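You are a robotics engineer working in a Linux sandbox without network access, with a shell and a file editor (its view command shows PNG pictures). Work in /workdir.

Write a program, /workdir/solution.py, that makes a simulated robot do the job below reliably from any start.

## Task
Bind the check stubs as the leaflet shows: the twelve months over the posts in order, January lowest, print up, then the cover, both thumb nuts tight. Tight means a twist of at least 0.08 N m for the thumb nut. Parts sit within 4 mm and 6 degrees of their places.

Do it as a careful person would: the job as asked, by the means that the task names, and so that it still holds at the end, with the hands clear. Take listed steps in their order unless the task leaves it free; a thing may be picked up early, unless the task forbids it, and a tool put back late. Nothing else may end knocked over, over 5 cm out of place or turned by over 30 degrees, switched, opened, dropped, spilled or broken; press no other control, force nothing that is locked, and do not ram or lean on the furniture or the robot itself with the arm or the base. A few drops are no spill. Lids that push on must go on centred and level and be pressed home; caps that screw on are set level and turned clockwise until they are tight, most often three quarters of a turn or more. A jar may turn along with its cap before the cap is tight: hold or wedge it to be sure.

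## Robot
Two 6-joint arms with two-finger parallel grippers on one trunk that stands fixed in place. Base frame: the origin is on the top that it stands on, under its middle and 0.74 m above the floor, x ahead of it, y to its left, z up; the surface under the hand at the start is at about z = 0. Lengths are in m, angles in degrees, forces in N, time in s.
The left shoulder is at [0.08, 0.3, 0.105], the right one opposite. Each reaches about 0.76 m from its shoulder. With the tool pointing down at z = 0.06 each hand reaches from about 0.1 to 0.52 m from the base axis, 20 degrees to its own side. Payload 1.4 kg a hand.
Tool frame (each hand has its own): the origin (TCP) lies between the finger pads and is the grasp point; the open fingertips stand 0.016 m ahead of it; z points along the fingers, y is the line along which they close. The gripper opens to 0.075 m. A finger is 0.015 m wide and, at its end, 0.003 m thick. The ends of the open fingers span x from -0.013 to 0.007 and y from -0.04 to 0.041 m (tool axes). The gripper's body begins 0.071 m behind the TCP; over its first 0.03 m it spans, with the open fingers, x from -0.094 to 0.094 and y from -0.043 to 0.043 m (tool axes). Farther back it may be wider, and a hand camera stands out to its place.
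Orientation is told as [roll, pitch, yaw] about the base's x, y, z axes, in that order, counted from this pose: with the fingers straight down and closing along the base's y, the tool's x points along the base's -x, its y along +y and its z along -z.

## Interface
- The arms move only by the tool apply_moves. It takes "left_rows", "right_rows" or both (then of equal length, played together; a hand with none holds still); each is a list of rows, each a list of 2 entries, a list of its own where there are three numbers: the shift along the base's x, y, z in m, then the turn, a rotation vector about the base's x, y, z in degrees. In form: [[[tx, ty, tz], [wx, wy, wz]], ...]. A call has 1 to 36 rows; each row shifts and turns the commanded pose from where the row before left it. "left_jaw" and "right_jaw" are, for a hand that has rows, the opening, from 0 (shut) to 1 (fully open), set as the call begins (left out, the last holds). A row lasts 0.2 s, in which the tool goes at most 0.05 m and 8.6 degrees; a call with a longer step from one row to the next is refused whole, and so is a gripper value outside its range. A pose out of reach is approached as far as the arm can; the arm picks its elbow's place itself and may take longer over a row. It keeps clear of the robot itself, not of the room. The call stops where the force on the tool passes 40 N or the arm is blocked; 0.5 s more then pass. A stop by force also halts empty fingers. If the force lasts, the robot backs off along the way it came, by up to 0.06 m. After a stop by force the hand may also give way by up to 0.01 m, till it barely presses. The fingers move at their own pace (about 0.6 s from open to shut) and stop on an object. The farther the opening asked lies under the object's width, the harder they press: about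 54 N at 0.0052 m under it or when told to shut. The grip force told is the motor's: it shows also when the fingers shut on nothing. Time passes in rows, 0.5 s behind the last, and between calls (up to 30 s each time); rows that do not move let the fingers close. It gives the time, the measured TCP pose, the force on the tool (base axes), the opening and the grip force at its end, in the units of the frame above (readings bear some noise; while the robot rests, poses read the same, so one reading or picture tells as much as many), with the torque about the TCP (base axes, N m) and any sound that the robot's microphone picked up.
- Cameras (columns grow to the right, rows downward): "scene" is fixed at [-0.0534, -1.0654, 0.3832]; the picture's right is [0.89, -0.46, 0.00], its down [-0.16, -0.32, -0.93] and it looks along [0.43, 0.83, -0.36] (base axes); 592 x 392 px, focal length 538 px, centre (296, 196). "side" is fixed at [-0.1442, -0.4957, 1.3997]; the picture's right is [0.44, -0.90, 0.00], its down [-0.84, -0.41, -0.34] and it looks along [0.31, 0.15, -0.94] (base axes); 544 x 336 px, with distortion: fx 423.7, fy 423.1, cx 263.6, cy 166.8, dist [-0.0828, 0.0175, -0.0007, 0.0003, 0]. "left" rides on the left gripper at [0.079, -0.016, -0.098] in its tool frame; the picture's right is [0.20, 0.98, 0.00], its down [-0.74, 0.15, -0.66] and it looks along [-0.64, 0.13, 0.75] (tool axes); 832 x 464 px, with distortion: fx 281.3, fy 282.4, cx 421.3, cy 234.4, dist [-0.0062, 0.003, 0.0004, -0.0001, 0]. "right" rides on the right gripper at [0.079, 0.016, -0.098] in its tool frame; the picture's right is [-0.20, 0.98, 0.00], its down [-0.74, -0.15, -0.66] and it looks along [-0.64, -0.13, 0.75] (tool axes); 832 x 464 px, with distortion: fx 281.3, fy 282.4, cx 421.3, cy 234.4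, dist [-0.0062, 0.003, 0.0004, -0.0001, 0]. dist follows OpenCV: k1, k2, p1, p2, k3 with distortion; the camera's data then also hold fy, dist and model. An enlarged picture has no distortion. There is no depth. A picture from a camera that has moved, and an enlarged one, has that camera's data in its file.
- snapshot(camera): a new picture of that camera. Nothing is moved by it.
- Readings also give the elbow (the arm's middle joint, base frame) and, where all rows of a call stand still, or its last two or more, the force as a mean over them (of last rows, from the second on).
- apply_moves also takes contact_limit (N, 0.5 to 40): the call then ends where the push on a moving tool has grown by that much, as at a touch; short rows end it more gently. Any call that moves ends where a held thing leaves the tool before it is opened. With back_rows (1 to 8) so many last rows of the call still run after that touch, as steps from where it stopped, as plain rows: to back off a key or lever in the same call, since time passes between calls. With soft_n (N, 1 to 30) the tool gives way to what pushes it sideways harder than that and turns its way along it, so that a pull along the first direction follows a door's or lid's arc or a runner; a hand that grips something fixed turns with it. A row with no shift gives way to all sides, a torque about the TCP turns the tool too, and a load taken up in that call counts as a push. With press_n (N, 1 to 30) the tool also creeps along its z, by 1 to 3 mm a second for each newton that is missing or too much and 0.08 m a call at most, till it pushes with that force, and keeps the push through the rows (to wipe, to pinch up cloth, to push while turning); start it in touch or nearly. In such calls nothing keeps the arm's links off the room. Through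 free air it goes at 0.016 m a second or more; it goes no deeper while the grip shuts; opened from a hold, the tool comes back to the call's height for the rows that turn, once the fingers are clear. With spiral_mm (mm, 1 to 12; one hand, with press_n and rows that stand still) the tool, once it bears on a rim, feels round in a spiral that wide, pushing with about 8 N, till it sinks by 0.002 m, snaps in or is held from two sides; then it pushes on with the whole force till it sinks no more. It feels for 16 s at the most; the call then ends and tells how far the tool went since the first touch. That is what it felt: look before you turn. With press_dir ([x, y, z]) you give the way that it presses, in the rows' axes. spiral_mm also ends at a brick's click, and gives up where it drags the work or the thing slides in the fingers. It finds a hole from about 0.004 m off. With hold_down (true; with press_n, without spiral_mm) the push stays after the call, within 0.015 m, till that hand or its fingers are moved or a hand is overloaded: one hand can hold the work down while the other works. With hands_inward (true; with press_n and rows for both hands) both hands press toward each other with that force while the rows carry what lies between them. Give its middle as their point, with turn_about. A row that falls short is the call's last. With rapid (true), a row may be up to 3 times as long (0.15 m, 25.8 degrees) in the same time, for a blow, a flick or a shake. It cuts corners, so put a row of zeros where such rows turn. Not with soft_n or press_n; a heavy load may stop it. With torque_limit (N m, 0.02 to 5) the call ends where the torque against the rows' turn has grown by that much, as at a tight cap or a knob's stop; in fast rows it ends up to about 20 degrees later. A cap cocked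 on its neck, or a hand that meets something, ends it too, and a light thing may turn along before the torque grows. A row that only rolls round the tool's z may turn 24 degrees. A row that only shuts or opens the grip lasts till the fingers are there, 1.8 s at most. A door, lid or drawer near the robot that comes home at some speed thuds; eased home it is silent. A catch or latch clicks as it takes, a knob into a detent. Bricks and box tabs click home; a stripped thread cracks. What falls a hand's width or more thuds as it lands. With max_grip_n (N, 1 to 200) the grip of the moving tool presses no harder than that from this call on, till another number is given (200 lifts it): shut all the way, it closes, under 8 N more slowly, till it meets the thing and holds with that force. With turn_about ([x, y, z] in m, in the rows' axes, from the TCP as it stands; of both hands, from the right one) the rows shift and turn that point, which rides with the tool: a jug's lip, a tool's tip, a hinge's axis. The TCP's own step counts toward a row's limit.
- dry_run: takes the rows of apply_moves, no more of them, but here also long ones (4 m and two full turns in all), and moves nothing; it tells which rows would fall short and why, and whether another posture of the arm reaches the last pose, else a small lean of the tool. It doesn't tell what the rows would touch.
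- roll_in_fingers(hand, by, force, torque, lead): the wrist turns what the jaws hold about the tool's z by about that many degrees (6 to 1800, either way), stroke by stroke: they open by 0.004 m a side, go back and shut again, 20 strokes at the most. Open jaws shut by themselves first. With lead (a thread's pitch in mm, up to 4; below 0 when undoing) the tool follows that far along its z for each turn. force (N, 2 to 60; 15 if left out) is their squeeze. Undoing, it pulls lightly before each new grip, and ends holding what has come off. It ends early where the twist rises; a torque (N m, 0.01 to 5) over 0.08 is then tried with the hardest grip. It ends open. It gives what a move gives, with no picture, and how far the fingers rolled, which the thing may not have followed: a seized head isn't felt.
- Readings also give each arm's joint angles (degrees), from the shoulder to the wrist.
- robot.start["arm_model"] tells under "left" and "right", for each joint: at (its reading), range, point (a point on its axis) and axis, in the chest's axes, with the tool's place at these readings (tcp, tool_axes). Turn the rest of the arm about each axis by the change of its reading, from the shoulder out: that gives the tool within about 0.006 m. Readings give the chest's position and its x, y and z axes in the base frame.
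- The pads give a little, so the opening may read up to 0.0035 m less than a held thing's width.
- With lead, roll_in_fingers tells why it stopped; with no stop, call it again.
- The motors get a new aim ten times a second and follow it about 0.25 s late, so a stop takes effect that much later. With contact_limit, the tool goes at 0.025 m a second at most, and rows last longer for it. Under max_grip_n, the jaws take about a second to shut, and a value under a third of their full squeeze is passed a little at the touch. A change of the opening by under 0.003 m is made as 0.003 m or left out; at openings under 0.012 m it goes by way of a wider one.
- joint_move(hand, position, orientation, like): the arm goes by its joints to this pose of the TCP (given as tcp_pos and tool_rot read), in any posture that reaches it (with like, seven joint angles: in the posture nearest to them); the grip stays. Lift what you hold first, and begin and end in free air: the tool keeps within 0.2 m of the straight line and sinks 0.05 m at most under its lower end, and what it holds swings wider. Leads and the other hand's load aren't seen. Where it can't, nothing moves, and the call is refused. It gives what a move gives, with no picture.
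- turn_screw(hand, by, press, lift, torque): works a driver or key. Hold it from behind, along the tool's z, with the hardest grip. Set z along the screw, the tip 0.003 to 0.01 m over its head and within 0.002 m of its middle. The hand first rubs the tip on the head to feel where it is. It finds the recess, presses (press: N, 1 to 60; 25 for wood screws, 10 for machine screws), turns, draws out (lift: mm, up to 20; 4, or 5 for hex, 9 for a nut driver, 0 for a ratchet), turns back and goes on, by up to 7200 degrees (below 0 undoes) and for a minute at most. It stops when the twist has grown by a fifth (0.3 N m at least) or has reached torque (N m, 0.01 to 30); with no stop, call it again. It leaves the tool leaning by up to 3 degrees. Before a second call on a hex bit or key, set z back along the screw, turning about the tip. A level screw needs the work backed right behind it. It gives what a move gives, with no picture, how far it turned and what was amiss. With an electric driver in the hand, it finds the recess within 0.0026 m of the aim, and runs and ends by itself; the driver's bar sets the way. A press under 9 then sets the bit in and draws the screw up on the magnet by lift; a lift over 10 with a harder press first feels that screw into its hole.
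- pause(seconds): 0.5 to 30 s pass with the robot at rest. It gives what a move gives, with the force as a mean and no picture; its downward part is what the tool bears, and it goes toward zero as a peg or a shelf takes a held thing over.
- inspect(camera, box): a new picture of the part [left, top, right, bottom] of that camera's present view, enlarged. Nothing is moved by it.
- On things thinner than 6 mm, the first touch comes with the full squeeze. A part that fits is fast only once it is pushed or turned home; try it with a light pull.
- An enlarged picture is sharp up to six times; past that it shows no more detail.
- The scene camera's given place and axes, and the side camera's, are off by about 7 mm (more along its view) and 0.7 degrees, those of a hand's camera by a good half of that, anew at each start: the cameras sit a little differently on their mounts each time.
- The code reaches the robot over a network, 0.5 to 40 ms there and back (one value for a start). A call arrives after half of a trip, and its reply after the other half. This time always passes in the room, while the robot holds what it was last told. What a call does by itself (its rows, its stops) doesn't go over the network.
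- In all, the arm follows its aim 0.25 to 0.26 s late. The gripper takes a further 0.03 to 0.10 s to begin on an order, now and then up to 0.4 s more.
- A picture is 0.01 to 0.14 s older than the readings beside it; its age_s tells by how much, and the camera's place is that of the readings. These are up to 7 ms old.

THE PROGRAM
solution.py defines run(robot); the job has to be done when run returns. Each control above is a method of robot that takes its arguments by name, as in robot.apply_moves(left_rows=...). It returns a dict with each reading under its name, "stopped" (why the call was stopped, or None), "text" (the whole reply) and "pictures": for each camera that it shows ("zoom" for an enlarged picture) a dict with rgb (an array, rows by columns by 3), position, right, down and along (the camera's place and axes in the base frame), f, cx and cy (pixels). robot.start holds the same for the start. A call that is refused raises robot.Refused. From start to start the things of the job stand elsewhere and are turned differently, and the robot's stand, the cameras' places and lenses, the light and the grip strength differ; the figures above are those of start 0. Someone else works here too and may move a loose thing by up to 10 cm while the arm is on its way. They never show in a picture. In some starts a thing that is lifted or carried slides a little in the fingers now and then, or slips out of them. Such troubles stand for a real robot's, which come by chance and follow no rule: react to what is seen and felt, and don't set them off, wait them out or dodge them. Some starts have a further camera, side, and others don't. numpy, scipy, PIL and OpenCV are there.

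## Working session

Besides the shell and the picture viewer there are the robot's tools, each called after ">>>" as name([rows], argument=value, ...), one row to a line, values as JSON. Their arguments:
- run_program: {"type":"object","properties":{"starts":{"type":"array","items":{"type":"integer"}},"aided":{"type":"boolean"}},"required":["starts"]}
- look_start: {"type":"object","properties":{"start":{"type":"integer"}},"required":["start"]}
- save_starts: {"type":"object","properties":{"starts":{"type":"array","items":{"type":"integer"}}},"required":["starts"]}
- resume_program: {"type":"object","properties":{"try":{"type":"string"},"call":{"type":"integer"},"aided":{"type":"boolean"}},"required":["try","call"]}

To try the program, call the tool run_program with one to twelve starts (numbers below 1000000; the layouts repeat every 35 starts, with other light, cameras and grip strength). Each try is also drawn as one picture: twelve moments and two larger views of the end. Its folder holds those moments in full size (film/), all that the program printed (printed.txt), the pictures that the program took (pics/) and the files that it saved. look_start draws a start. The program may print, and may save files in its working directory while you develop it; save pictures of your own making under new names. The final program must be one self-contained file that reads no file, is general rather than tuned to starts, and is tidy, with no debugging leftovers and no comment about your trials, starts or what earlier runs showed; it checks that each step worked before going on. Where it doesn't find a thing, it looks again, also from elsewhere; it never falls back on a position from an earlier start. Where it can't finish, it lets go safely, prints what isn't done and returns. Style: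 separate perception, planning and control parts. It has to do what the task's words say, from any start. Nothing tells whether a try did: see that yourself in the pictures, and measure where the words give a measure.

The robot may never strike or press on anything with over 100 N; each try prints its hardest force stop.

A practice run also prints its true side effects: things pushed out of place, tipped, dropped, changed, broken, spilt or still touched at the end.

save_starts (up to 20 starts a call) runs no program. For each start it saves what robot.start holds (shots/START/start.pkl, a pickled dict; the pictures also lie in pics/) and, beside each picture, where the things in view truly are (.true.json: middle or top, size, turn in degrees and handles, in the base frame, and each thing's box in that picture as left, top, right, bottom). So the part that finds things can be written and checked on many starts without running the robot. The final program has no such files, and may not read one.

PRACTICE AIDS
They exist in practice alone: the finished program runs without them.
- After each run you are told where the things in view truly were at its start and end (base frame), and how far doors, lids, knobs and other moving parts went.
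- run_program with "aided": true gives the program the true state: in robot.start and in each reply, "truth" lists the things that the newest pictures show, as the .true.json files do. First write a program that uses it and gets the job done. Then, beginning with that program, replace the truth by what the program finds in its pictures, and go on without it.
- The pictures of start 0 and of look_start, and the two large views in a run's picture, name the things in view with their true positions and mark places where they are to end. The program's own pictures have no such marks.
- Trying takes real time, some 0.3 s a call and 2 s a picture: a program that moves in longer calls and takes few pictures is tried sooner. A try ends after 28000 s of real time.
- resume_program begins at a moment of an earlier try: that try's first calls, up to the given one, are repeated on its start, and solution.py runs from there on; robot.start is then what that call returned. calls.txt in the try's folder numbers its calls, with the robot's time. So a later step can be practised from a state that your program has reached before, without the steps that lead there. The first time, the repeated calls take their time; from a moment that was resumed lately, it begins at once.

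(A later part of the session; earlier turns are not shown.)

```bash
cd /workdir && cat src/30_view.py src/32_edges.py src/35_file.py src/35_nuts.py src/37_table.py
```

```text
# ================================================================ perception

PIXEL_MIDDLE = 0.5
GAMMA = 2.2


class View:
    """One picture with its lens. Poses of things are given in the camera's frame."""

    def __init__(self, picture):
        self.rgb = np.asarray(picture["rgb"], np.float32)
        self.height, self.width = self.rgb.shape[:2]
        self.focal = np.array([picture["f"], picture.get("fy", picture["f"])], float)
        self.centre = np.array([picture["cx"], picture["cy"]], float)
        self.dist = np.asarray(picture.get("dist", np.zeros(5)), float)
        axes = np.column_stack([picture["right"], picture["down"], picture["along"]])
        self.told = pose(picture["position"], Rotation.from_matrix(axes).as_matrix())
        self.hidden = np.zeros((self.height, self.width), np.uint8)

    def project(self, points):
        """Pixels of points in the camera's frame."""
        points = np.asarray(points, float)
        depth = np.maximum(points[..., 2], 1e-3)
        x, y = points[..., 0] / depth, points[..., 1] / depth
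        k1, k2, p1, p2, k3 = self.dist
        r2 = np.minimum(x * x + y * y, 4.0)
        gain = 1 + r2 * (k1 + r2 * (k2 + r2 * k3))
        bent = np.stack([x * gain + 2 * p1 * x * y + p2 * (r2 + 2 * x * x),
                         y * gain + 2 * p2 * x * y + p1 * (r2 + 2 * y * y)], -1)
        return bent * self.focal + self.centre - PIXEL_MIDDLE

    def rays(self, pixels):
        """Unit directions, in the camera's frame, of the given pixels."""
        pixels = np.asarray(pixels, float)
        rays = np.ones(pixels.shape[:-1] + (3,))
        rays[..., :2] = (pixels - self.centre) / self.focal
        for _ in range(4):
            rays[..., :2] += (pixels - self.project(rays)) / self.focal
        return rays / np.linalg.norm(rays, axis=-1, keepdims=True)

    def sample(self, pixels, image=None):
        """Colours at a two-dimensional array of pixels."""
        image = self.rgb if image is None else image
        return cv2.remap(image, np.asarray(pixels, np.float32), None, cv2.INTER_LINEAR,
                         borderMode=cv2.BORDER_REPLICATE)

    def hide(self, corners):
        """Marks what lies behind the convex body with these corners."""
        if corners[:, 2].min() > 5 * MM:
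            hull = cv2.convexHull(np.round(np.clip(self.project(corners), -9000, 9000)).astype(np.int32))
            cv2.fillConvexPoly(self.hidden, hull, 1)
            cv2.polylines(self.hidden, [hull], True, 1, 3)

    def without(self, corners):
        """A copy in which what lies behind that body is marked too."""
        view = copy.copy(self)
        view.hidden = self.hidden.copy()
        view.hide(corners)
        return view

    def shrunk(self, factor):
        """A copy with fewer pixels, by a whole factor."""
        view = copy.copy(self)
        view.height, view.width = self.height // factor, self.width // factor
        whole = np.s_[:view.height * factor, :view.width * factor]
        view.rgb = cv2.resize(self.rgb[whole], (view.width, view.height), interpolation=cv2.INTER_AREA)
        view.hidden = self.hidden[whole][factor // 2::factor, factor // 2::factor]
        view.focal, view.centre = self.focal / factor, self.centre / factor
        return view

    def shows(self, pixels, margin=1):
        """Which pixels lie in the picture and are not known to be covered."""
        u, v = pixels[..., 0], pixels[..., 1]
        inside = (u >= margin) & (v >= margin) & (u < self.width - margin) & (v < self.height - margin)
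        rows = np.clip(v, 0, self.height - 1).astype(int)
        columns = np.clip(u, 0, self.width - 1).astype(int)
        return inside & (self.hidden[rows, columns] == 0)

    def face(self, frame, size, step):
        """The plane z = 0 of a frame seen square-on (x to the right, y up), and where it shows."""
        x = np.arange(-size[0] / 2 + step / 2, size[0] / 2, step)
        y = np.arange(size[1] / 2 - step / 2, -size[1] / 2, -step)
        grid = np.stack([*np.meshgrid(x, y), np.zeros((len(y), len(x)))], -1)
        points = carry(frame, grid)
        pixels = self.project(points)
        return self.sample(pixels), self.shows(pixels) & (points[..., 2] > 0.01)
@dataclass
class Outline:
    """Points on a model's edges, the directions across and along them, and how the light changes outward.

    A shade of 1 means lighter outward, -1 darker outward, 0 either.
    """
    points: np.ndarray
    outward: np.ndarray
    along: np.ndarray
    shade: np.ndarray

    def __getitem__(self, chosen):
        return Outline(*(part[chosen] for part in vars(self).values()))

    def shifted(self, shift):
        return Outline(self.points + shift, self.outward, self.along, self.shade)


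def joined(outlines):
    return Outline(*(np.concatenate(parts) for parts in zip(*(vars(outline).values() for outline in outlines))))


def straight_edge(start, end, outward, shade=0, spacing=2 * MM):
    start, end = np.asarray(start, float), np.asarray(end, float)
    count = max(2, int(norm(end - start) / spacing))
    along = (end - start) / norm(end - start)
    return Outline(np.linspace(start, end, count), np.tile(outward, (count, 1)), np.tile(along, (count, 1)),
                   np.full(count, shade))


def rectangle_edge(size, middle=(0.0, 0.0, 0.0), shade=0, corner=2.5 * MM):
    edges = []
    for out, half_out, run, half_run in ((X, size[0] / 2, Y, size[1] / 2), (Y, size[1] / 2, X, size[0] / 2)):
        for side in (-1, 1):
            foot, half = np.asarray(middle) + side * half_out * out, run * (half_run - corner)
            edges.append(straight_edge(foot - half, foot + half, side * out, shade))
    return joined(edges)


def circle_edge(middle, radius, shade=0, count=20):
    angle = np.arange(count) * 2 * math.pi / count
    radial = np.column_stack([np.cos(angle), np.sin(angle), np.zeros(count)])
    return Outline(middle + radius * radial, radial, np.cross(Z, radial), np.full(count, shade))


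def slab_edges(view, frame, top, thickness):
    """The edges of a slab's top, and those of its foot that stand clear of them in the picture."""
    foot = top.shifted(-Z * thickness)
    pixels, normals = edge_normals(view, top, frame)
    clear = ((view.project(carry(frame, foot.points)) - pixels) * normals).sum(1)
    return joined([top[(clear < 0.7) | (clear > 2.5)], foot[clear > 2.5][::2]])


def edge_normals(view, outline, frame):
    """Pixels of an outline and its outward normals in the picture."""
    pixels = view.project(carry(frame, outline.points))
    run = view.project(carry(frame, outline.points + 0.1 * MM * outline.along)) - pixels
    out = view.project(carry(frame, outline.points + 0.1 * MM * outline.outward)) - pixels
    normals = run[:, ::-1] * [1, -1] / (np.linalg.norm(run, axis=1, keepdims=True) + 1e-12)
    return pixels, normals * np.sign((normals * out).sum(1))[:, None]


def edge_slopes(view, points, normals, frame):
    """How far each edge moves along its normal, in pixels, with a nudge of the frame."""
    x, y, z = carry(frame, points).T
    nx, ny = (normals * view.focal).T
    shift = np.column_stack([nx / z, ny / z, -(nx * x + ny * y) / z ** 2]) @ frame[:3, :3]
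    return np.hstack([shift, np.cross(points, shift)])


def peak_near(values, index):
    """For each row, the place of the peak at or next to the sample `index`, in fractions of a sample."""
    rows = np.arange(len(values))
    index = index - 1 + np.argmax([values[rows, index + k] for k in (-1, 0, 1)], axis=0)
    before, at, after = (values[rows, index + k] for k in (-1, 0, 1))
    return index + np.clip(0.5 * (before - after) / np.minimum(before - 2 * at + after, -1e-9), -1, 1)


def row_slopes(colours):
    return ndimage.gaussian_filter1d(colours, 1.3, axis=1, order=1, mode="nearest")


class Profiles:
    """The picture along short lines across an outline, with the steps of colour that lie on them."""

    def __init__(self, view, outline, frame, reach):
        pixels, normals = edge_normals(view, outline, frame)
        seen = view.shows(pixels + normals) & view.shows(pixels - normals) & (carry(frame, outline.points)[:, 2] > 0.02)
        self.count = int(seen.sum())
        if not self.count:
            return
        self.pitch = max(0.5, reach / 40)
        self.offsets = np.arange(-int(reach / self.pitch) - 4, int(reach / self.pitch) + 5) * self.pitch
        self.slopes = edge_slopes(view, outline.points[seen], normals[seen], frame)
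        lines = pixels[seen, None] + normals[seen, None] * self.offsets[None, :, None]
        run = normals[seen, None, ::-1] * [1, -1]
        self.colours = sum(view.sample(lines + run * k) for k in (-1.0, 0.0, 1.0)) / 3
        rise = row_slopes(np.log(self.colours + 25))
        steep = np.linalg.norm(rise, axis=2)
        is_step = (steep == ndimage.maximum_filter1d(steep, 3, axis=1)) & (steep > 0.02) & view.shows(lines)
        is_step &= rise.sum(2) * outline.shade[seen, None] >= 0
        is_step[:, :3] = is_step[:, -3:] = False
        self.strength = is_step * steep / (steep + 0.05)

    def consensus(self, covariance, miss):
        """The nudge that puts most of the outline on steps; the prior is centred on the nudge `miss`."""
        centre = self.slopes @ miss
        spread = np.sqrt(((self.slopes @ covariance) * self.slopes).sum(1) + 1)
        chance = self.strength ** 2 * np.exp(-0.5 * ((self.offsets - centre[:, None]) / spread[:, None]) ** 2) + 1e-12
        drawn = np.random.default_rng(0).choice(chance.size, (500, 7), p=(chance / chance.sum()).ravel())
        rows, columns = np.unravel_index(drawn, chance.shape)
        stiffness = np.linalg.inv(covariance)
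        slopes = np.swapaxes(self.slopes[rows], 1, 2)
        pull = slopes @ (self.offsets[columns] - centre[rows])[..., None]
        steps = np.linalg.solve(slopes @ self.slopes[rows] + self.pitch ** 2 * stiffness, pull)[..., 0]
        steps = np.vstack([steps, np.zeros(6), -miss])
        around = np.array([np.roll(self.strength, -k, axis=1) * math.exp(-k * k / 5) for k in range(-3, 4)])
        worth, target = around.max(0), self.offsets + (around.argmax(0) - 3) * self.pitch - centre[:, None]
        lines = np.arange(self.count)
        for keep in (40, 20, 8, 1):
            places = np.round(((steps + miss) @ self.slopes.T - self.offsets[0]) / self.pitch)
            places = np.clip(places, 0, len(self.offsets) - 1).astype(int)
            score = worth[lines, places].sum(1) - 0.5 * ((steps @ stiffness) * steps).sum(1)
            places = places[np.argsort(-score)[:keep]]
            weighted = self.slopes.T * worth[lines, places][:, None]
            pull = weighted @ target[lines, places][..., None]
            steps = np.linalg.solve(weighted @ self.slopes + self.pitch ** 2 * stiffness, pull)[..., 0]
        return steps[0] + miss

    def nearest(self):
        """Which lines have a step, and its offset, measured in linear light."""
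        score = self.strength * np.exp(-0.5 * (self.offsets / 1.5) ** 2)
        steep = np.linalg.norm(row_slopes(self.colours ** GAMMA), axis=2)
        places = peak_near(steep, np.maximum(score.argmax(1), 3))
        return score.max(1) > 0, self.offsets[0] + self.pitch * places


@dataclass
class Fit:
    """A pose in the camera's frame, its information matrix, and the share and number of edges that agree."""
    frame: np.ndarray
    information: np.ndarray = field(default_factory=lambda: np.zeros((6, 6)))
    support: float = 0.0
    count: int = 0


def covariance_of(shift, turn):
    return np.diag(np.r_[np.broadcast_to(shift, 3), np.broadcast_to(turn, 3)] ** 2.0)


def fit_outline(view, outline_at, expected, covariance):
    """Fits a model to the picture's edges. `outline_at` gives the model's outline for a pose."""
    frame = expected
    outline = outline_at(frame)
    slopes = edge_slopes(view, outline.points, edge_normals(view, outline, frame)[1], frame)
    reach = min(2.5 * np.sqrt(np.percentile(((slopes @ covariance) * slopes).sum(1), 80)), 60.0)
    while reach > 1.5:
        profiles = Profiles(view, outline_at(frame), frame, reach + 1)
        if profiles.count < 8:
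            return Fit(expected)
        frame = nudge(frame, profiles.consensus(covariance, difference(frame, expected)))
        reach *= 0.35
    stiffness = np.linalg.inv(covariance) / 9
    for tolerance in (1.5, 0.9, 0.6):
        profiles = Profiles(view, outline_at(frame), frame, 2.5)
        if profiles.count < 8:
            return Fit(expected)
        found, offsets = profiles.nearest()
        step, hold = np.zeros(6), stiffness @ difference(frame, expected)
        for _ in range(4):
            misses = offsets - profiles.slopes @ step
            weighted = profiles.slopes.T * found / (1 + (misses / tolerance) ** 2) ** 2 / 0.8 ** 2
            information = weighted @ profiles.slopes
            step = np.linalg.solve(information + stiffness, weighted @ offsets + hold)
        frame = nudge(frame, step)
    agree = int((found & (np.abs(misses) < 0.8)).sum())
    return Fit(frame, information, agree / profiles.count, agree)
def cylinder_sides(frame, top, bottom, radius, spacing=2 * MM):
    """The two edges that an upright cylinder shows to the camera."""
    eye = inverse(frame)[:3, 3] - top
    aside = np.cross(Z, eye) / max(norm(eye[:2]), 1e-9)
    return joined([straight_edge(top + side * radius * aside, bottom + side * radius * aside, side * aside, 0, spacing)
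                   for side in (-1, 1)])


def in_sight(outline, frame, low, high):
    """The part of an outline that the box between two corners does not cover."""
    eye = inverse(frame)[:3, 3]
    shares = (np.array([low, high])[:, None] - eye) / (outline.points - eye + 1e-12)
    return outline[shares.min(0).max(1) > np.minimum(shares.max(0).min(1), 1)]


def tip_outline(view, frame):
    """The thread at the end of a post and, where it is large enough in the picture, its flat tip."""
    eye = inverse(frame)[:3, 3]
    pixel = norm(eye) / view.focal[0]
    sides = cylinder_sides(frame, -Z * 2 * MM, -Z * 7.5 * MM, THREAD_RADIUS, min(2.5 * pixel, 1 * MM))
    return joined([sides, circle_edge(np.zeros(3), TIP_RADIUS)]) if eye[2] > 0 and TIP_RADIUS > 2.8 * pixel else sides


def file_outline(view, filled, frame):
    """The base and the posts, as far as a stack of the height `filled` leaves them to be seen."""
    edges = [slab_edges(view, frame, rectangle_edge(BASE_SIZE, corner=5 * MM), BASE_SIZE[2])]
    for post in HOLES:
        tip, neck = post + Z * POST_HEIGHT, post + Z * (POST_HEIGHT - THREAD_LENGTH - 1 * MM)
        edges.append(tip_outline(view, frame @ pose(tip)).shifted(tip))
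        if filled + 6 * MM < neck[2]:
            edges.append(cylinder_sides(frame, neck, post + Z * (filled + 3 * MM), POST_RADIUS, 3 * MM))
    if not filled:
        return joined(edges + [rectangle_edge(DASH_SIZE, dash, -1, 0.6 * MM) for dash in DASHES])
    reach = COVER_SIZE / 2 + 1 * MM
    return in_sight(joined(edges), frame, (-reach[0], -reach[1], 0.0), (reach[0], reach[1], filled + 1 * MM))
NUT_MIDDLE = raised(-NUT_SIZE[2] / 2)
NUT_TURNED_OVER = pose(-Z * NUT_SIZE[2], rotation(X * math.pi))
TOOTH_PITCH = 2 * math.pi / NUT_TEETH


def nut_ends(frame):
    """The camera's place in a nut's frame, and the heights of the end nearer to it and of the farther one."""
    eye = inverse(frame)[:3, 3]
    return (eye, 0.0, -NUT_SIZE[2]) if eye[2] > -NUT_SIZE[2] / 2 else (eye, -NUT_SIZE[2], 0.0)


def barrel_outline(frame):
    """A nut as a plain cylinder: the near rim, the two sides, and what shows of the far rim."""
    eye, near, far = nut_ends(frame)
    radius = (NUT_SIZE[0] - TOOTH_DEPTH) / 2
    edges = [circle_edge(Z * near, radius, 0, 48)]
    if norm(eye[:2]) > 0.2 * norm(eye):
        other = circle_edge(Z * far, radius, 0, 48)
        edges.append(other[other.outward @ eye > 0.3 * norm(eye[:2])])
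        edges.append(cylinder_sides(frame, -Z * 2 * MM, Z * (2 * MM - NUT_SIZE[2]), NUT_SIZE[0] / 2, 1.5 * MM))
    return joined(edges)


def knurl_outline(frame):
    """The same edges with the teeth of the knurl."""
    eye, near, far = nut_ends(frame)
    radial = circle_edge(np.zeros(3), 1.0, 0, 2 * NUT_TEETH).points
    corners = radial * (NUT_SIZE[0] / 2 - TOOTH_DEPTH * (np.arange(len(radial)) % 2))[:, None]
    runs = np.roll(corners, -1, axis=0) - corners
    along = runs / norm(runs[0])
    rim = joined([Outline(corners + share * runs, np.cross(along, Z), along, np.zeros(len(runs))) for share in (0.33, 0.67)])
    edges = [rim.shifted(Z * near)]
    if norm(eye[:2]) > 0.2 * norm(eye):
        edges.append(rim[rim.points @ eye > 0.6 * NUT_SIZE[0] / 2 * norm(eye[:2])].shifted(Z * far))
        aside = np.cross(Z, eye) / norm(eye[:2])
        bearing = (corners @ aside) / (norm(eye[:2]) - corners @ eye / norm(eye[:2]))
        for side, tooth in ((-1, corners[bearing.argmin()]), (1, corners[bearing.argmax()])):
            edges.append(straight_edge(tooth - Z * 2 * MM, tooth + Z * (2 * MM - NUT_SIZE[2]), side * aside, 0, 1 * MM))
    return joined(edges)


def at_scale(view, frame, pixel):
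    """The view shrunk until a pixel at that pose is about so large."""
    return view.shrunk(max(1, round(pixel * view.focal[0] / frame[2, 3])))


def fit_barrel(view, frame, covariance):
    return fit_outline(at_scale(view, frame, 0.5 * MM), barrel_outline, frame, covariance)


def fit_knurl(view, frame):
    """Refines a nut's pose on its teeth, whichever way they are turned."""
    view, spread = at_scale(view, frame, 0.2 * MM), covariance_of(np.array([0.4, 0.4, 0.4]) * MM, 2 * DEG)
    fits = [fit_outline(view, knurl_outline, frame @ flat_pose(0, 0, 0, share * TOOTH_PITCH), spread)
            for share in (-0.375, -0.125, 0.125, 0.375)]
    return max(fits, key=lambda fit: fit.support)


def without_spin(fit, like):
    """The fit of a round part, turned about its axis as `like` is, and telling nothing of that turn."""
    spin = flat_pose(0, 0, 0, yaw_of(inverse(fit.frame) @ like))
    information = fit.information - np.outer(fit.information[5], fit.information[5]) / (fit.information[5, 5] + 1e-9)
    back = adjoint(inverse(spin))
    return Fit(fit.frame @ spin, back.T @ information @ back, fit.support, fit.count)


def fit_nut(view, frame, covariance):
    """Fits a nut in an enlarged picture, about where it is expected."""
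    spread = np.sqrt(np.diag(covariance))
    rough = fit_barrel(view, frame, covariance_of(spread[:3] + 0.2 * MM, spread[3:] * [1, 1, 0] + 0.5 * DEG))
    return without_spin(fit_knurl(view, rough.frame), frame)


def shows_bore(view, frame):
    """Whether the end of a nut that faces the camera has the hole in it."""
    end = frame @ raised(nut_ends(frame)[1])
    rings = np.array([circle_edge(np.zeros(3), share * BORE_RADIUS, 0, 32).points for share in (0.75, 1.25)])
    inside, outside = np.log(view.sample(view.project(carry(end, rings))).mean(2) + 8)
    return np.abs(inside - outside).mean() > 0.12


def find_nut(view, camera, middle):
    """Looks in an enlarged picture for a nut that lies anyhow about that point; gives its fit or None."""
    axes = [rotation(Z * about * DEG) @ rotation(Y * tip * DEG) @ Z
            for tip, abouts in ((0, [0]), (27, range(0, 360, 45)), (60, range(0, 360, 45)), (90, range(0, 180, 20)))
            for about in abouts]
    spread = covariance_of(3 * MM, np.array([8, 8, 0.1]) * DEG)
    rough = [fit_barrel(view, inverse(camera) @ pose(middle, facing(axis)) @ inverse(NUT_MIDDLE), spread) for axis in axes]
    rough.sort(key=lambda fit: -fit.count * (fit.support - 0.5))
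    fit = max((fit_knurl(view, fit.frame) for fit in rough[:3]), key=lambda fit: fit.count * (fit.support - 0.5))
    eye = carry(inverse(fit.frame @ NUT_MIDDLE), np.zeros(3))
    trace("find nut", fit.support, fit.count, eye[2] / norm(eye), shows_bore(view, fit.frame))
    if fit.support < 0.8 or fit.count < 75 or abs(eye[2]) < 0.3 * norm(eye):
        return None
    if shows_bore(view, fit.frame) == (eye[2] > 0):
        fit = fit_knurl(view, fit.frame @ NUT_TURNED_OVER)
    return without_spin(fit, fit.frame)


def nut_middle(frame):
    return (frame @ NUT_MIDDLE)[:3, 3]


def nut_height(frame):
    """How tall a nut is in that pose."""
    return NUT_SIZE[2] * abs(frame[2, 2]) + NUT_SIZE[0] * norm(frame[:2, 2])


def fallen_flat(frame):
    """The pose that a nut on its rim falls into: on an end, or on its side."""
    axis = frame[:3, 2]
    on_end = abs(axis[2]) * NUT_SIZE[0] > norm(axis[:2]) * NUT_SIZE[2]
    flat = axis * ([0, 0, 1] if on_end else [1, 1, 0])
    rest = pose(nut_middle(frame), frame[:3, :3] @ facing(frame[:3, :3].T @ flat)) @ inverse(NUT_MIDDLE)
    return raised((nut_height(rest) - nut_height(frame)) / 2) @ rest
def find_mat(pictures):
    """The pose of the mat's top."""
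    found = Mosaic(pictures, MAT_TOP).search(rectangle_edge(MAT_SIZE)[::8], np.arange(-12, 12.1, 0.5) * DEG)
    return found[0] if found else None


def find_leaflet(pictures, mat, taken):
    """The middle of the leaflet's foot (x away from the robot): the stretch of close print behind the mat."""
    mosaic = Mosaic(pictures, 0.0, taken, 8 * MM)
    busy = mosaic.blend(lambda plan: np.abs(plan.edge_field()))
    behind, beside = MAT_SIZE[0] / 2 + np.arange(0.01, 0.13, mosaic.STEP), np.arange(-0.7, 0.7, mosaic.STEP)
    grid = np.stack(np.broadcast_arrays(behind[:, None], beside, 0.0), -1)
    strip = cv2.remap(busy.astype(np.float32), mosaic.pixel(carry(mat, grid)).astype(np.float32), None, cv2.INTER_LINEAR)
    half = round(LEAFLET_WIDTH / 2 / mosaic.STEP)
    middle = ndimage.uniform_filter1d(np.minimum(strip[15:45].mean(0), 0.3), 2 * half).argmax()
    depthwise = strip[:, max(middle - half, 0):middle + half].mean(1)
    foot = np.argmax(depthwise > (depthwise.min() + depthwise.max()) / 2)
    return mat @ pose((behind[foot], beside[middle], -MAT_TOP))


def find_cloths(pictures, taken):
    """Pose and footprint of each large, strongly coloured thing beside the mat."""
    mosaic = Mosaic(pictures, 10 * MM, taken)
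    coloured = mosaic.blend(lambda plan: np.ptp(plan.rgb, axis=2) > 0.4 * plan.rgb.max(2) + 4) > 0.6
    mask = cv2.morphologyEx(coloured.astype(np.uint8), cv2.MORPH_OPEN, np.ones((9, 9)))
    cloths = []
    for contour in cv2.findContours(mask, cv2.RETR_EXTERNAL, cv2.CHAIN_APPROX_SIMPLE)[0]:
        if cv2.contourArea(contour) * mosaic.STEP ** 2 > 0.009:
            middle, size, angle = cv2.minAreaRect(contour)
            cloths.append((flat_pose(*mosaic.place(middle)[:2], 0.0, -angle * DEG), np.multiply(size, mosaic.STEP)))
    return cloths


def yellowness(rgb):
    return (rgb[..., :2].min(-1) - rgb[..., 2]) / (rgb[..., 1] + 30)


def nut_spots(pictures, taken):
    """Places of round, yellowish spots of a nut's size, the clearest first."""
    mosaic = Mosaic(pictures, MAT_TOP + 0.7 * NUT_SIZE[2], taken, 0.0)
    ring = cv2.circle(np.zeros((21, 21), np.uint8), (10, 10), 9, 1).astype(np.float32)

    def brass(plan):
        yellow = np.maximum(yellowness(plan.rgb), 0)
        return cv2.GaussianBlur(yellow, (0, 0), 2.0) - np.sqrt(np.abs(cv2.filter2D(yellow ** 2, -1, ring / ring.sum())))

    score = mosaic.blend(brass) + mosaic.match(circle_edge(np.zeros(3), NUT_SIZE[0] / 2, count=16), [0.0])[0]
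    return list(mosaic.place(peaks_of(score.astype(np.float32), 13, 0.2)[:6]))
```

```bash
cd /workdir && cat src/38_fingers.py src/40_belief.py src/42_scene.py
```

```text
# A finger's corners: along the tool's x, outward from its gripping face, along the tool's z.
FINGER_TIP = np.array([[5.0, 0.0, 16.0], [-5.2, 0.0, 16.0], [5.6, 2.8, 17.1]]) * MM
FINGER_FRONT = np.array([[5.6, 2.8, 17.1], [5.8, 7.7, -11.4], [6.0, 20.3, -42.0]]) * MM
FINGER_BACK = np.array([[-5.2, 0.0, 16.0], [-17.7, 0.0, 2.4], [-51.7, 2.3, -35.0]]) * MM
FINGER_ROOT = np.array([[6.0, 27.0, -61.0], [6.0, 0.0, -61.0], [-60.0, 0.0, -46.0], [-7.0, 32.0, -46.0]]) * MM
FULL_OPENING = 75 * MM


def finger_points(corners, side, opening):
    return (corners + Y * opening / 2) * [1, side, 1]


def camera_mount(hand):
    """Where a hand's camera is meant to be, in the tool's frame."""
    side = 1 if hand == "right" else -1
    axes = np.array([[-0.2031 * side, -0.7384, -0.6430], [0.9792, -0.1533 * side, -0.1332 * side], [0, -0.6567, 0.7542]])
    return pose((0.0784, 0.0163 * side, -0.098), Rotation.from_matrix(axes).as_matrix())


def finger_outline(opening):
    edges = []
    for side in (-1, 1):
        for corners, outward in ((FINGER_FRONT, Y * side), (FINGER_BACK, -X), (FINGER_TIP[:2], Z), (FINGER_TIP[::2], Z)):
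            points = finger_points(corners, side, opening)
            for start, end in zip(points, points[1:]):
                edges.append(straight_edge(0.85 * start + 0.15 * end, 0.15 * start + 0.85 * end, outward, 1))
    return joined(edges)


def hide_gripper(view, tool, opening):
    """Marks the pixels that the gripper covers; `tool` is its pose in the camera's frame."""
    view.hide(carry(tool, box_corners((-60 * MM, -55 * MM, -85 * MM), (6 * MM, 55 * MM, -59 * MM))))
    for side in (-1, 1):
        knuckle = np.array([FINGER_FRONT[1], FINGER_FRONT[1] * [1, 0, 1], FINGER_BACK[1]])
        for piece in (np.vstack([FINGER_TIP, knuckle]), np.vstack([knuckle, FINGER_ROOT])):
            view.hide(carry(tool, finger_points(piece, side, opening)))


def find_fingers(views, tool):
    """The tool's pose in the camera's frame: the open fingers stay dark in pictures taken in several postures."""
    view = copy.copy(views[0])
    view.rgb, view.hidden = np.max([each.rgb for each in views], axis=0), np.zeros_like(view.hidden)
    outline = finger_outline(FULL_OPENING)
    light = cv2.GaussianBlur(np.log(view.rgb.mean(2) + 20), (0, 0), 1.0)
    shifts = np.stack(np.meshgrid(*[np.arange(-48.0, 49.0, 1.5)] * 2), -1).reshape(-1, 1, 2)
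    guesses = []
    for depth in np.arange(-20, 21, 2.5) * MM:
        frame = pose(Z * depth) @ tool
        pixels, normals = edge_normals(view, outline, frame)
        rise = view.sample(pixels + shifts + 2 * normals, light) - view.sample(pixels + shifts - 2 * normals, light)
        score = np.clip(rise, -0.1, 0.4).mean(1)
        shift = shifts[score.argmax(), 0] / view.focal * frame[2, 3]
        guesses.append((score.max(), pose(np.r_[shift, 0.0]) @ frame))
    rough = max(guesses, key=lambda guess: guess[0])[1]
    return fit_outline(view, lambda _: outline, rough, covariance_of(2 * MM, 0.2 * DEG))
class Belief:
    """An extended Kalman filter over the arms' errors, the cameras' mounts and the poses of things."""
    ARM_SPREAD = np.r_[ArmModel.SPREAD, np.array([3.0, 3.0, 6.0]) * MM, np.full(3, 0.4 * DEG)]
    DOUBTED = np.r_[np.full(3, 5 * MM), np.full(3, 2 * DEG)]
    NOISE_FLOOR = np.diag(np.r_[np.full(3, 0.1 * MM), np.full(3, 0.05 * DEG)] ** 2)

    def __init__(self, models):
        self.models = models
        self.things = {}
        self.postures = {}
        self.covariance = np.diag(np.tile(self.ARM_SPREAD, len(models)) ** 2)
        self.slots = dict(zip(models, np.split(np.arange(len(self.covariance)), len(models))))

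    def doubt(self):
        """Keeps the estimates but drops the trust in them, so that the same pictures can be weighed anew."""
        self.covariance = np.diag(np.r_[np.tile(self.ARM_SPREAD, len(self.models)) / 2,
                                        np.tile(self.DOUBTED, len(self.slots) - len(self.models))] ** 2)

    def place(self, name, frame, spread):
        """Begins afresh with a thing: it is at `frame`, give or take `spread` in its own axes."""
        if name not in self.slots:
            self.slots[name] = len(self.covariance) + np.arange(6)
            self.covariance = np.pad(self.covariance, (0, 6))
        self.things[name] = frame
        self.covariance[self.slots[name]] = 0
        self.covariance[:, self.slots[name]] = 0
        self.loosen(name, spread)

    def forget(self, name):
        self.things.pop(name, None)

    def loosen(self, name, spread):
        self.covariance[self.slots[name], self.slots[name]] += np.square(spread)

    def spread(self, name):
        return np.sqrt(self.covariance[self.slots[name], self.slots[name]])

    def moved(self, hand, path):
        """An arm has gone along a path of joint readings: its backlash shifts and its drift is drawn anew."""
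        path = np.array([self.postures.get(hand, path[0]), *path])
        model, steps, self.postures[hand] = self.models[hand], np.diff(path, axis=0), path[-1]
        for step in steps[:, 0]:
            model.slack = float(np.clip(model.slack + step / (0.1 * DEG), -1, 1))
        kept = np.exp(-np.minimum(np.abs(steps).sum(0), 2 * DEG) / (15 * DEG) - norm(path[-1] - path[0]) / (50 * DEG))
        slots = self.slots[hand][ArmModel.DRIFT]
        model.errors[ArmModel.DRIFT] *= kept
        self.covariance[slots] *= kept[:, None]
        self.covariance[:, slots] *= kept
        self.covariance[slots, slots] += (1 - kept ** 2) * ArmModel.DRIFT_SPREAD ** 2

    def prediction(self, hand, q, name):
        """A thing's pose in a hand camera's frame, and how it is nudged by the state."""
        camera, camera_slopes = self.models[hand].camera_slopes(q)
        frame = inverse(camera) @ self.things[name]
        slopes = np.zeros((6, len(self.covariance)))
        slopes[:, self.slots[hand]] = -adjoint(frame) @ camera_slopes
        slopes[:, self.slots[name]] = np.eye(6)
        return frame, slopes

    def expect(self, hand, q, name):
        """A thing's pose in a hand camera's frame, and the covariance of that."""
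        frame, slopes = self.prediction(hand, q, name)
        return frame, slopes @ self.covariance @ slopes.T + self.NOISE_FLOOR

    def surprise(self, hand, q, name, fit):
        """The squared Mahalanobis distance of a fit from what was expected."""
        frame, covariance = self.expect(hand, q, name)
        miss = difference(frame, fit.frame)
        return float(miss @ np.linalg.solve(np.eye(6) + fit.information @ covariance, fit.information @ miss))

    def see(self, hand, q, name, fit):
        frame, slopes = self.prediction(hand, q, name)
        self.update(slopes, difference(frame, fit.frame), fit.information)

    def see_fingers(self, hand, fit):
        tool = inverse(self.models[hand].mount)
        slopes = np.zeros((6, len(self.covariance)))
        slopes[:, self.slots[hand][-6:]] = -adjoint(tool)
        self.update(slopes, difference(tool, fit.frame), fit.information)

    def trust_home(self, hand, spread):
        """Takes it that in its home posture the tool lies about where it is read."""
        model = self.models[hand]
        q = model.home
        slopes = np.zeros((6, len(self.covariance)))
        slopes[:, self.slots[hand][:-6]] = adjoint(inverse(model.mount)) @ model.camera_slopes(q)[1][:, :-6]
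        miss = difference(model.forward(q), model.linkage.forward(q))
        self.update(slopes, miss, np.diag([spread ** -2] * 3 + [0.0] * 3))

    def know(self, name, frame, information):
        """Takes in what is known of a thing's pose from elsewhere than a picture."""
        slopes = np.zeros((6, len(self.covariance)))
        slopes[:, self.slots[name]] = np.eye(6)
        self.update(slopes, difference(self.things[name], frame), information)

    def update(self, slopes, miss, information):
        shared = self.covariance @ slopes.T
        gain = shared @ np.linalg.solve(np.eye(6) + information @ (slopes @ shared + self.NOISE_FLOOR), information)
        step = gain @ miss
        self.covariance -= gain @ shared.T
        self.covariance = (self.covariance + self.covariance.T) / 2
        for hand, model in self.models.items():
            model.errors += step[self.slots[hand][:-6]]
            model.mount = nudge(model.mount, step[self.slots[hand][-6:]])
        for name, frame in self.things.items():
            self.things[name] = nudge(frame, step[self.slots[name]])
@dataclass
class Look:
    """A hand camera's picture with the posture of its arm."""
    hand: str
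    q: np.ndarray
    view: View


@dataclass
class Held:
    """A part in the fingers, with its pose in that hand's camera's frame."""
    name: str
    frame: np.ndarray


class Scene:
    """What is known of the table: the parts' poses, the stack, the surroundings."""
    LYING = np.r_[0.05, 0.05, 3 * MM, 3 * DEG, 3 * DEG, 20 * DEG]
    ANYHOW = np.r_[0.05, 0.05, 20 * MM, 20 * DEG, 20 * DEG, 20 * DEG]
    STANDING = np.r_[3 * MM, 3 * MM, 0.3 * MM, 0.1 * DEG, 0.1 * DEG, 1.5 * DEG]
    SET_DOWN = np.r_[3 * MM, 3 * MM, 1.2 * MM, 1 * DEG, 1 * DEG, 2 * DEG]
    GUESSED = covariance_of(np.array([2.0, 2.0, 5.0]) * MM, np.array([5.0, 4.0, 2.0]) * DEG)
    LEVEL = np.diag([0.0, 0.0, (0.3 * MM) ** -2, (0.15 * DEG) ** -2, (0.15 * DEG) ** -2, 0.0])

    def __init__(self, belief):
        self.belief = belief
        self.things = belief.things
        self.stack, self.on_posts = [], []
        self.held = None
        self.mat = self.leaflet = None
        self.cloths = []

    def camera(self, look):
        model = self.belief.models[look.hand]
        return model.forward(look.q) @ model.mount

    def pictures(self, looks):
        return [(look.view, self.camera(look)) for look in looks]

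    def loose_leaves(self):
        return [name for name in LEAVES if name in self.things and name not in self.stack]

    def bodies(self):
        """The file and the parts that are not in the stack, with their poses."""
        return {name: frame for name, frame in self.things.items() if name not in (*self.stack, *TIPS.values())}

    def footprints(self):
        return [corners_of(name, frame) for name, frame in self.bodies().items()]

    def seat(self, name):
        """Where the next leaf is to lie, or a nut to sit."""
        if name in NUTS:
            tip = self.things.get(TIPS[name], self.things[FILE] @ pose(HOLES[NUTS.index(name)] + Z * POST_HEIGHT))
            return tip @ raised(NUT_SIZE[2] - THREAD_LENGTH)
        return self.things[FILE] @ pose(Z * stack_height(self.stack + [name]))

    def stack_corners(self):
        return carry(self.things[FILE], box_corners(COVER_SIZE * [-0.5, -0.5, 0], COVER_SIZE * [0.5, 0.5, 0]
                                                    + Z * stack_height(self.stack)))

    def ground_under(self, name, frame):
        """The height of the mat or the table where a part would lie flat on it; None across the mat's edge."""
        beyond = (np.abs(carry(inverse(self.mat), frame[:3, 3])[:2]) - MAT_SIZE[:2] / 2).max()
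        if beyond < -12 * MM:
            return MAT_TOP
        corners = carry(inverse(self.mat), corners_of(name, frame))[:, :2]
        clear = (corners.min(0) > MAT_SIZE[:2] / 2 + 6 * MM) | (corners.max(0) < -MAT_SIZE[:2] / 2 - 6 * MM)
        return 0.0 if clear.any() else None

    def level(self, name):
        """Takes it as known that a part lies flat, where its place and the pictures agree with that."""
        frame, ground = self.things[name], self.ground_under(name, self.things[name])
        if ground is not None:
            flat = flat_pose(*frame[:2, 3], ground + size_of(name)[2], yaw_of(frame))
            allowed = 3 * self.belief.spread(name)[2:5] + [1.5 * MM, 1 * DEG, 1 * DEG]
            if (np.abs(difference(frame, flat)[2:5]) < allowed).all():
                self.belief.know(name, flat, self.LEVEL)

    def fit(self, view, name, frame, covariance):
        if name in NUTS:
            return fit_nut(view, frame, covariance)
        if name in TIPS.values():
            view = at_scale(view, frame, 0.18 * MM)
            return fit_outline(view, functools.partial(tip_outline, view), frame, covariance)
        if name == FILE:
            return fit_outline(view, functools.partial(file_outline, view, stack_height(self.stack)), frame, covariance)
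        return fit_outline(view, functools.partial(leaf_outline, view, name), frame, covariance)

    def take(self, look, name, fit):
        """Takes in a fit; a thing that is new, or not where it was, begins afresh."""
        fresh = name not in self.things or self.belief.surprise(look.hand, look.q, name, fit) > 60
        frame = self.camera(look) @ fit.frame
        if fresh and self.mat is None:
            self.belief.place(name, flat_pose(*frame[:2, 3], MAT_TOP + 9 * MM, yaw_of(frame)), self.LYING)
        elif fresh:
            self.belief.place(name, frame, self.ANYHOW)
        self.belief.see(look.hand, look.q, name, fit)
        if fresh and self.mat is not None:
            self.level(name)
        for other in self.loose_leaves():
            if other != name and norm(self.things[other][:3, 3] - frame[:3, 3]) < 7 * MM:
                self.belief.forget(other)

    def discover(self, look):
        """Finds loose leaves by their holes and their print; tells which."""
        found, not_loose = {}, (*self.stack, self.held and self.held.name)
        for guess in leaf_guesses(look.view, self.camera(look)):
            fit = self.fit(look.view, COVER if bears_label(look.view, guess) else MONTHS[0], guess, self.GUESSED)
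            name = read_leaf(look.view, fit.frame) if fit.support > 0.8 and fit.count > 90 else None
            if name and name not in not_loose and fit.count > found.get(name, Fit(guess)).count:
                found[name] = fit
        for name in sorted(found, key=lambda name: name not in self.things):
            self.take(look, name, found[name])
        return set(found)

    def discover_nut(self, look, name, middle):
        """Looks for a nut about a point, in an enlarged picture; tells whether there is one, other than those known."""
        fit = find_nut(look.view, self.camera(look), middle)
        if fit is None:
            return False
        frame = self.camera(look) @ fit.frame
        if any(norm(nut_middle(self.things[other]) - nut_middle(frame)) < 12 * MM
               for other in NUTS if other != name and other in self.things):
            return False
        self.belief.place(name, frame, self.ANYHOW)
        self.belief.see(look.hand, look.q, name, fit)
        self.level(name)
        return True

    def follow(self, look, name):
        """Looks for a thing where it is expected; tells whether it is there."""
        frame, covariance = self.belief.expect(look.hand, look.q, name)
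        fit = self.fit(look.view, name, frame, 4 * covariance)
        support, count = (0.8, 50) if name in (*self.loose_leaves(), *NUTS) else (0.65, 20)
        there = fit.support > support and fit.count > count and self.belief.surprise(look.hand, look.q, name, fit) < 30
        if name not in LEAVES: trace("follow", name, there, fit.support, fit.count, difference(frame, fit.frame) / MMDEG, self.belief.surprise(look.hand, look.q, name, fit))
        if there:
            self.belief.see(look.hand, look.q, name, fit)
        return there

    def observe(self, look, known=()):
        """Follows all the things that a picture shows, but for those just taken from it; tells which it saw."""
        beside = Look(look.hand, look.q, look.view.without(self.stack_corners())) if self.stack else look
        seen = {name for name in self.loose_leaves() if name in known or self.follow(beside, name)}
        return seen | {name for name in (*self.stack[-1:], FILE) if name in self.things and self.follow(look, name)}

    def track_held(self, look):
        """Measures how the held part lies in the fingers; tells whether it could."""
        for shift, turn in ((1.5 * MM, np.array([1.5, 3, 1.5]) * DEG), (7 * MM, np.array([4, 12, 3]) * DEG)):
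            fit = self.fit(look.view, self.held.name, self.held.frame, covariance_of(shift, turn))
            if fit.support > 0.8 and fit.count > 40:
                trace("held", fit.support, fit.count, difference(self.held.frame, fit.frame) / MMDEG)
                self.held.frame = fit.frame
                return True
            trace("held not fitted", fit.support, fit.count)
        return False

    def find_on_posts(self, look, name, height=0.0):
        """Looks for a leaf on the posts, about that high over its seat; gives its fit or None."""
        frame = inverse(self.camera(look)) @ self.seat(name) @ raised(height)
        fit = self.fit(look.view, name, frame, covariance_of(np.array([1.5, 1.5, 3]) * MM, np.array([4, 2, 1.5]) * DEG))
        trace("on posts", height, fit.support, fit.count, difference(frame, fit.frame) / MMDEG, read_leaf(look.view, fit.frame))
        return fit if fit.support > 0.7 and fit.count > 60 and read_leaf(look.view, fit.frame) in (name, None) else None

    def put_on_stack(self, look, name, fit):
        for under in self.stack[-1:]:
            self.belief.forget(under)
        self.stack.append(name)
        self.belief.place(name, self.camera(look) @ fit.frame, self.ANYHOW)
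        self.belief.see(look.hand, look.q, name, fit)

    def find_file(self, looks):
        """Finds the file by the shape of its base, and which way it faces by its posts."""
        pictures, height = self.pictures(looks), MAT_TOP + BASE_SIZE[2]
        leaves = [corners_of(name, self.things[name]) for name in self.loose_leaves()]
        bases = Mosaic(pictures, height, leaves).search(rectangle_edge(BASE_SIZE)[::4], np.arange(0, 180, 3) * DEG)
        most, best = 25, None
        for base, about in itertools.product(bases, (0.0, math.pi)):
            frame = base @ flat_pose(0, 0, 0, about)
            fits = [self.fit(view, FILE, inverse(camera) @ frame, covariance_of(3 * MM, 1.2 * DEG))
                    for view, camera in pictures]
            worth = sum(fit.count * (fit.support - 0.6) for fit in fits if fit.support > 0.7)
            if worth > most:
                most, best = worth, frame
        if best is not None:
            self.belief.place(FILE, best, self.STANDING)
        return best is not None

    def take_stock(self, looks):
        """Calibrates the arms on their first pictures and finds what lies on the table; tells whether it could."""
        fingers = {hand: find_fingers([look.view for look in looks if look.hand == hand], inverse(model.mount))
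                   for hand, model in self.belief.models.items()}
        self.mat = None
        self.replay(looks, fingers, self.discover)
        self.mat = find_mat(self.pictures(looks))
        if self.mat is None:
            return False
        self.belief.doubt()
        for name in self.things:
            self.level(name)
        self.replay(looks, fingers, lambda look: self.observe(look, self.discover(look)))
        pictures = self.pictures(looks)
        self.mat = find_mat(pictures)
        taken = self.footprints() + [carry(self.mat, box_corners(-MAT_SIZE / 2, MAT_SIZE / 2))]
        self.leaflet, self.cloths = find_leaflet(pictures, self.mat, taken), find_cloths(pictures, taken)
        self.find_file(looks)
        return True

    def replay(self, looks, fingers, examine):
        for hand, fit in fingers.items():
            self.belief.trust_home(hand, 3 * MM)
            self.belief.see_fingers(hand, fit)
        for look in looks:
            self.belief.moved(look.hand, [look.q])
            hide_gripper(look.view, inverse(self.belief.models[look.hand].mount), FULL_OPENING)
            examine(look)
```

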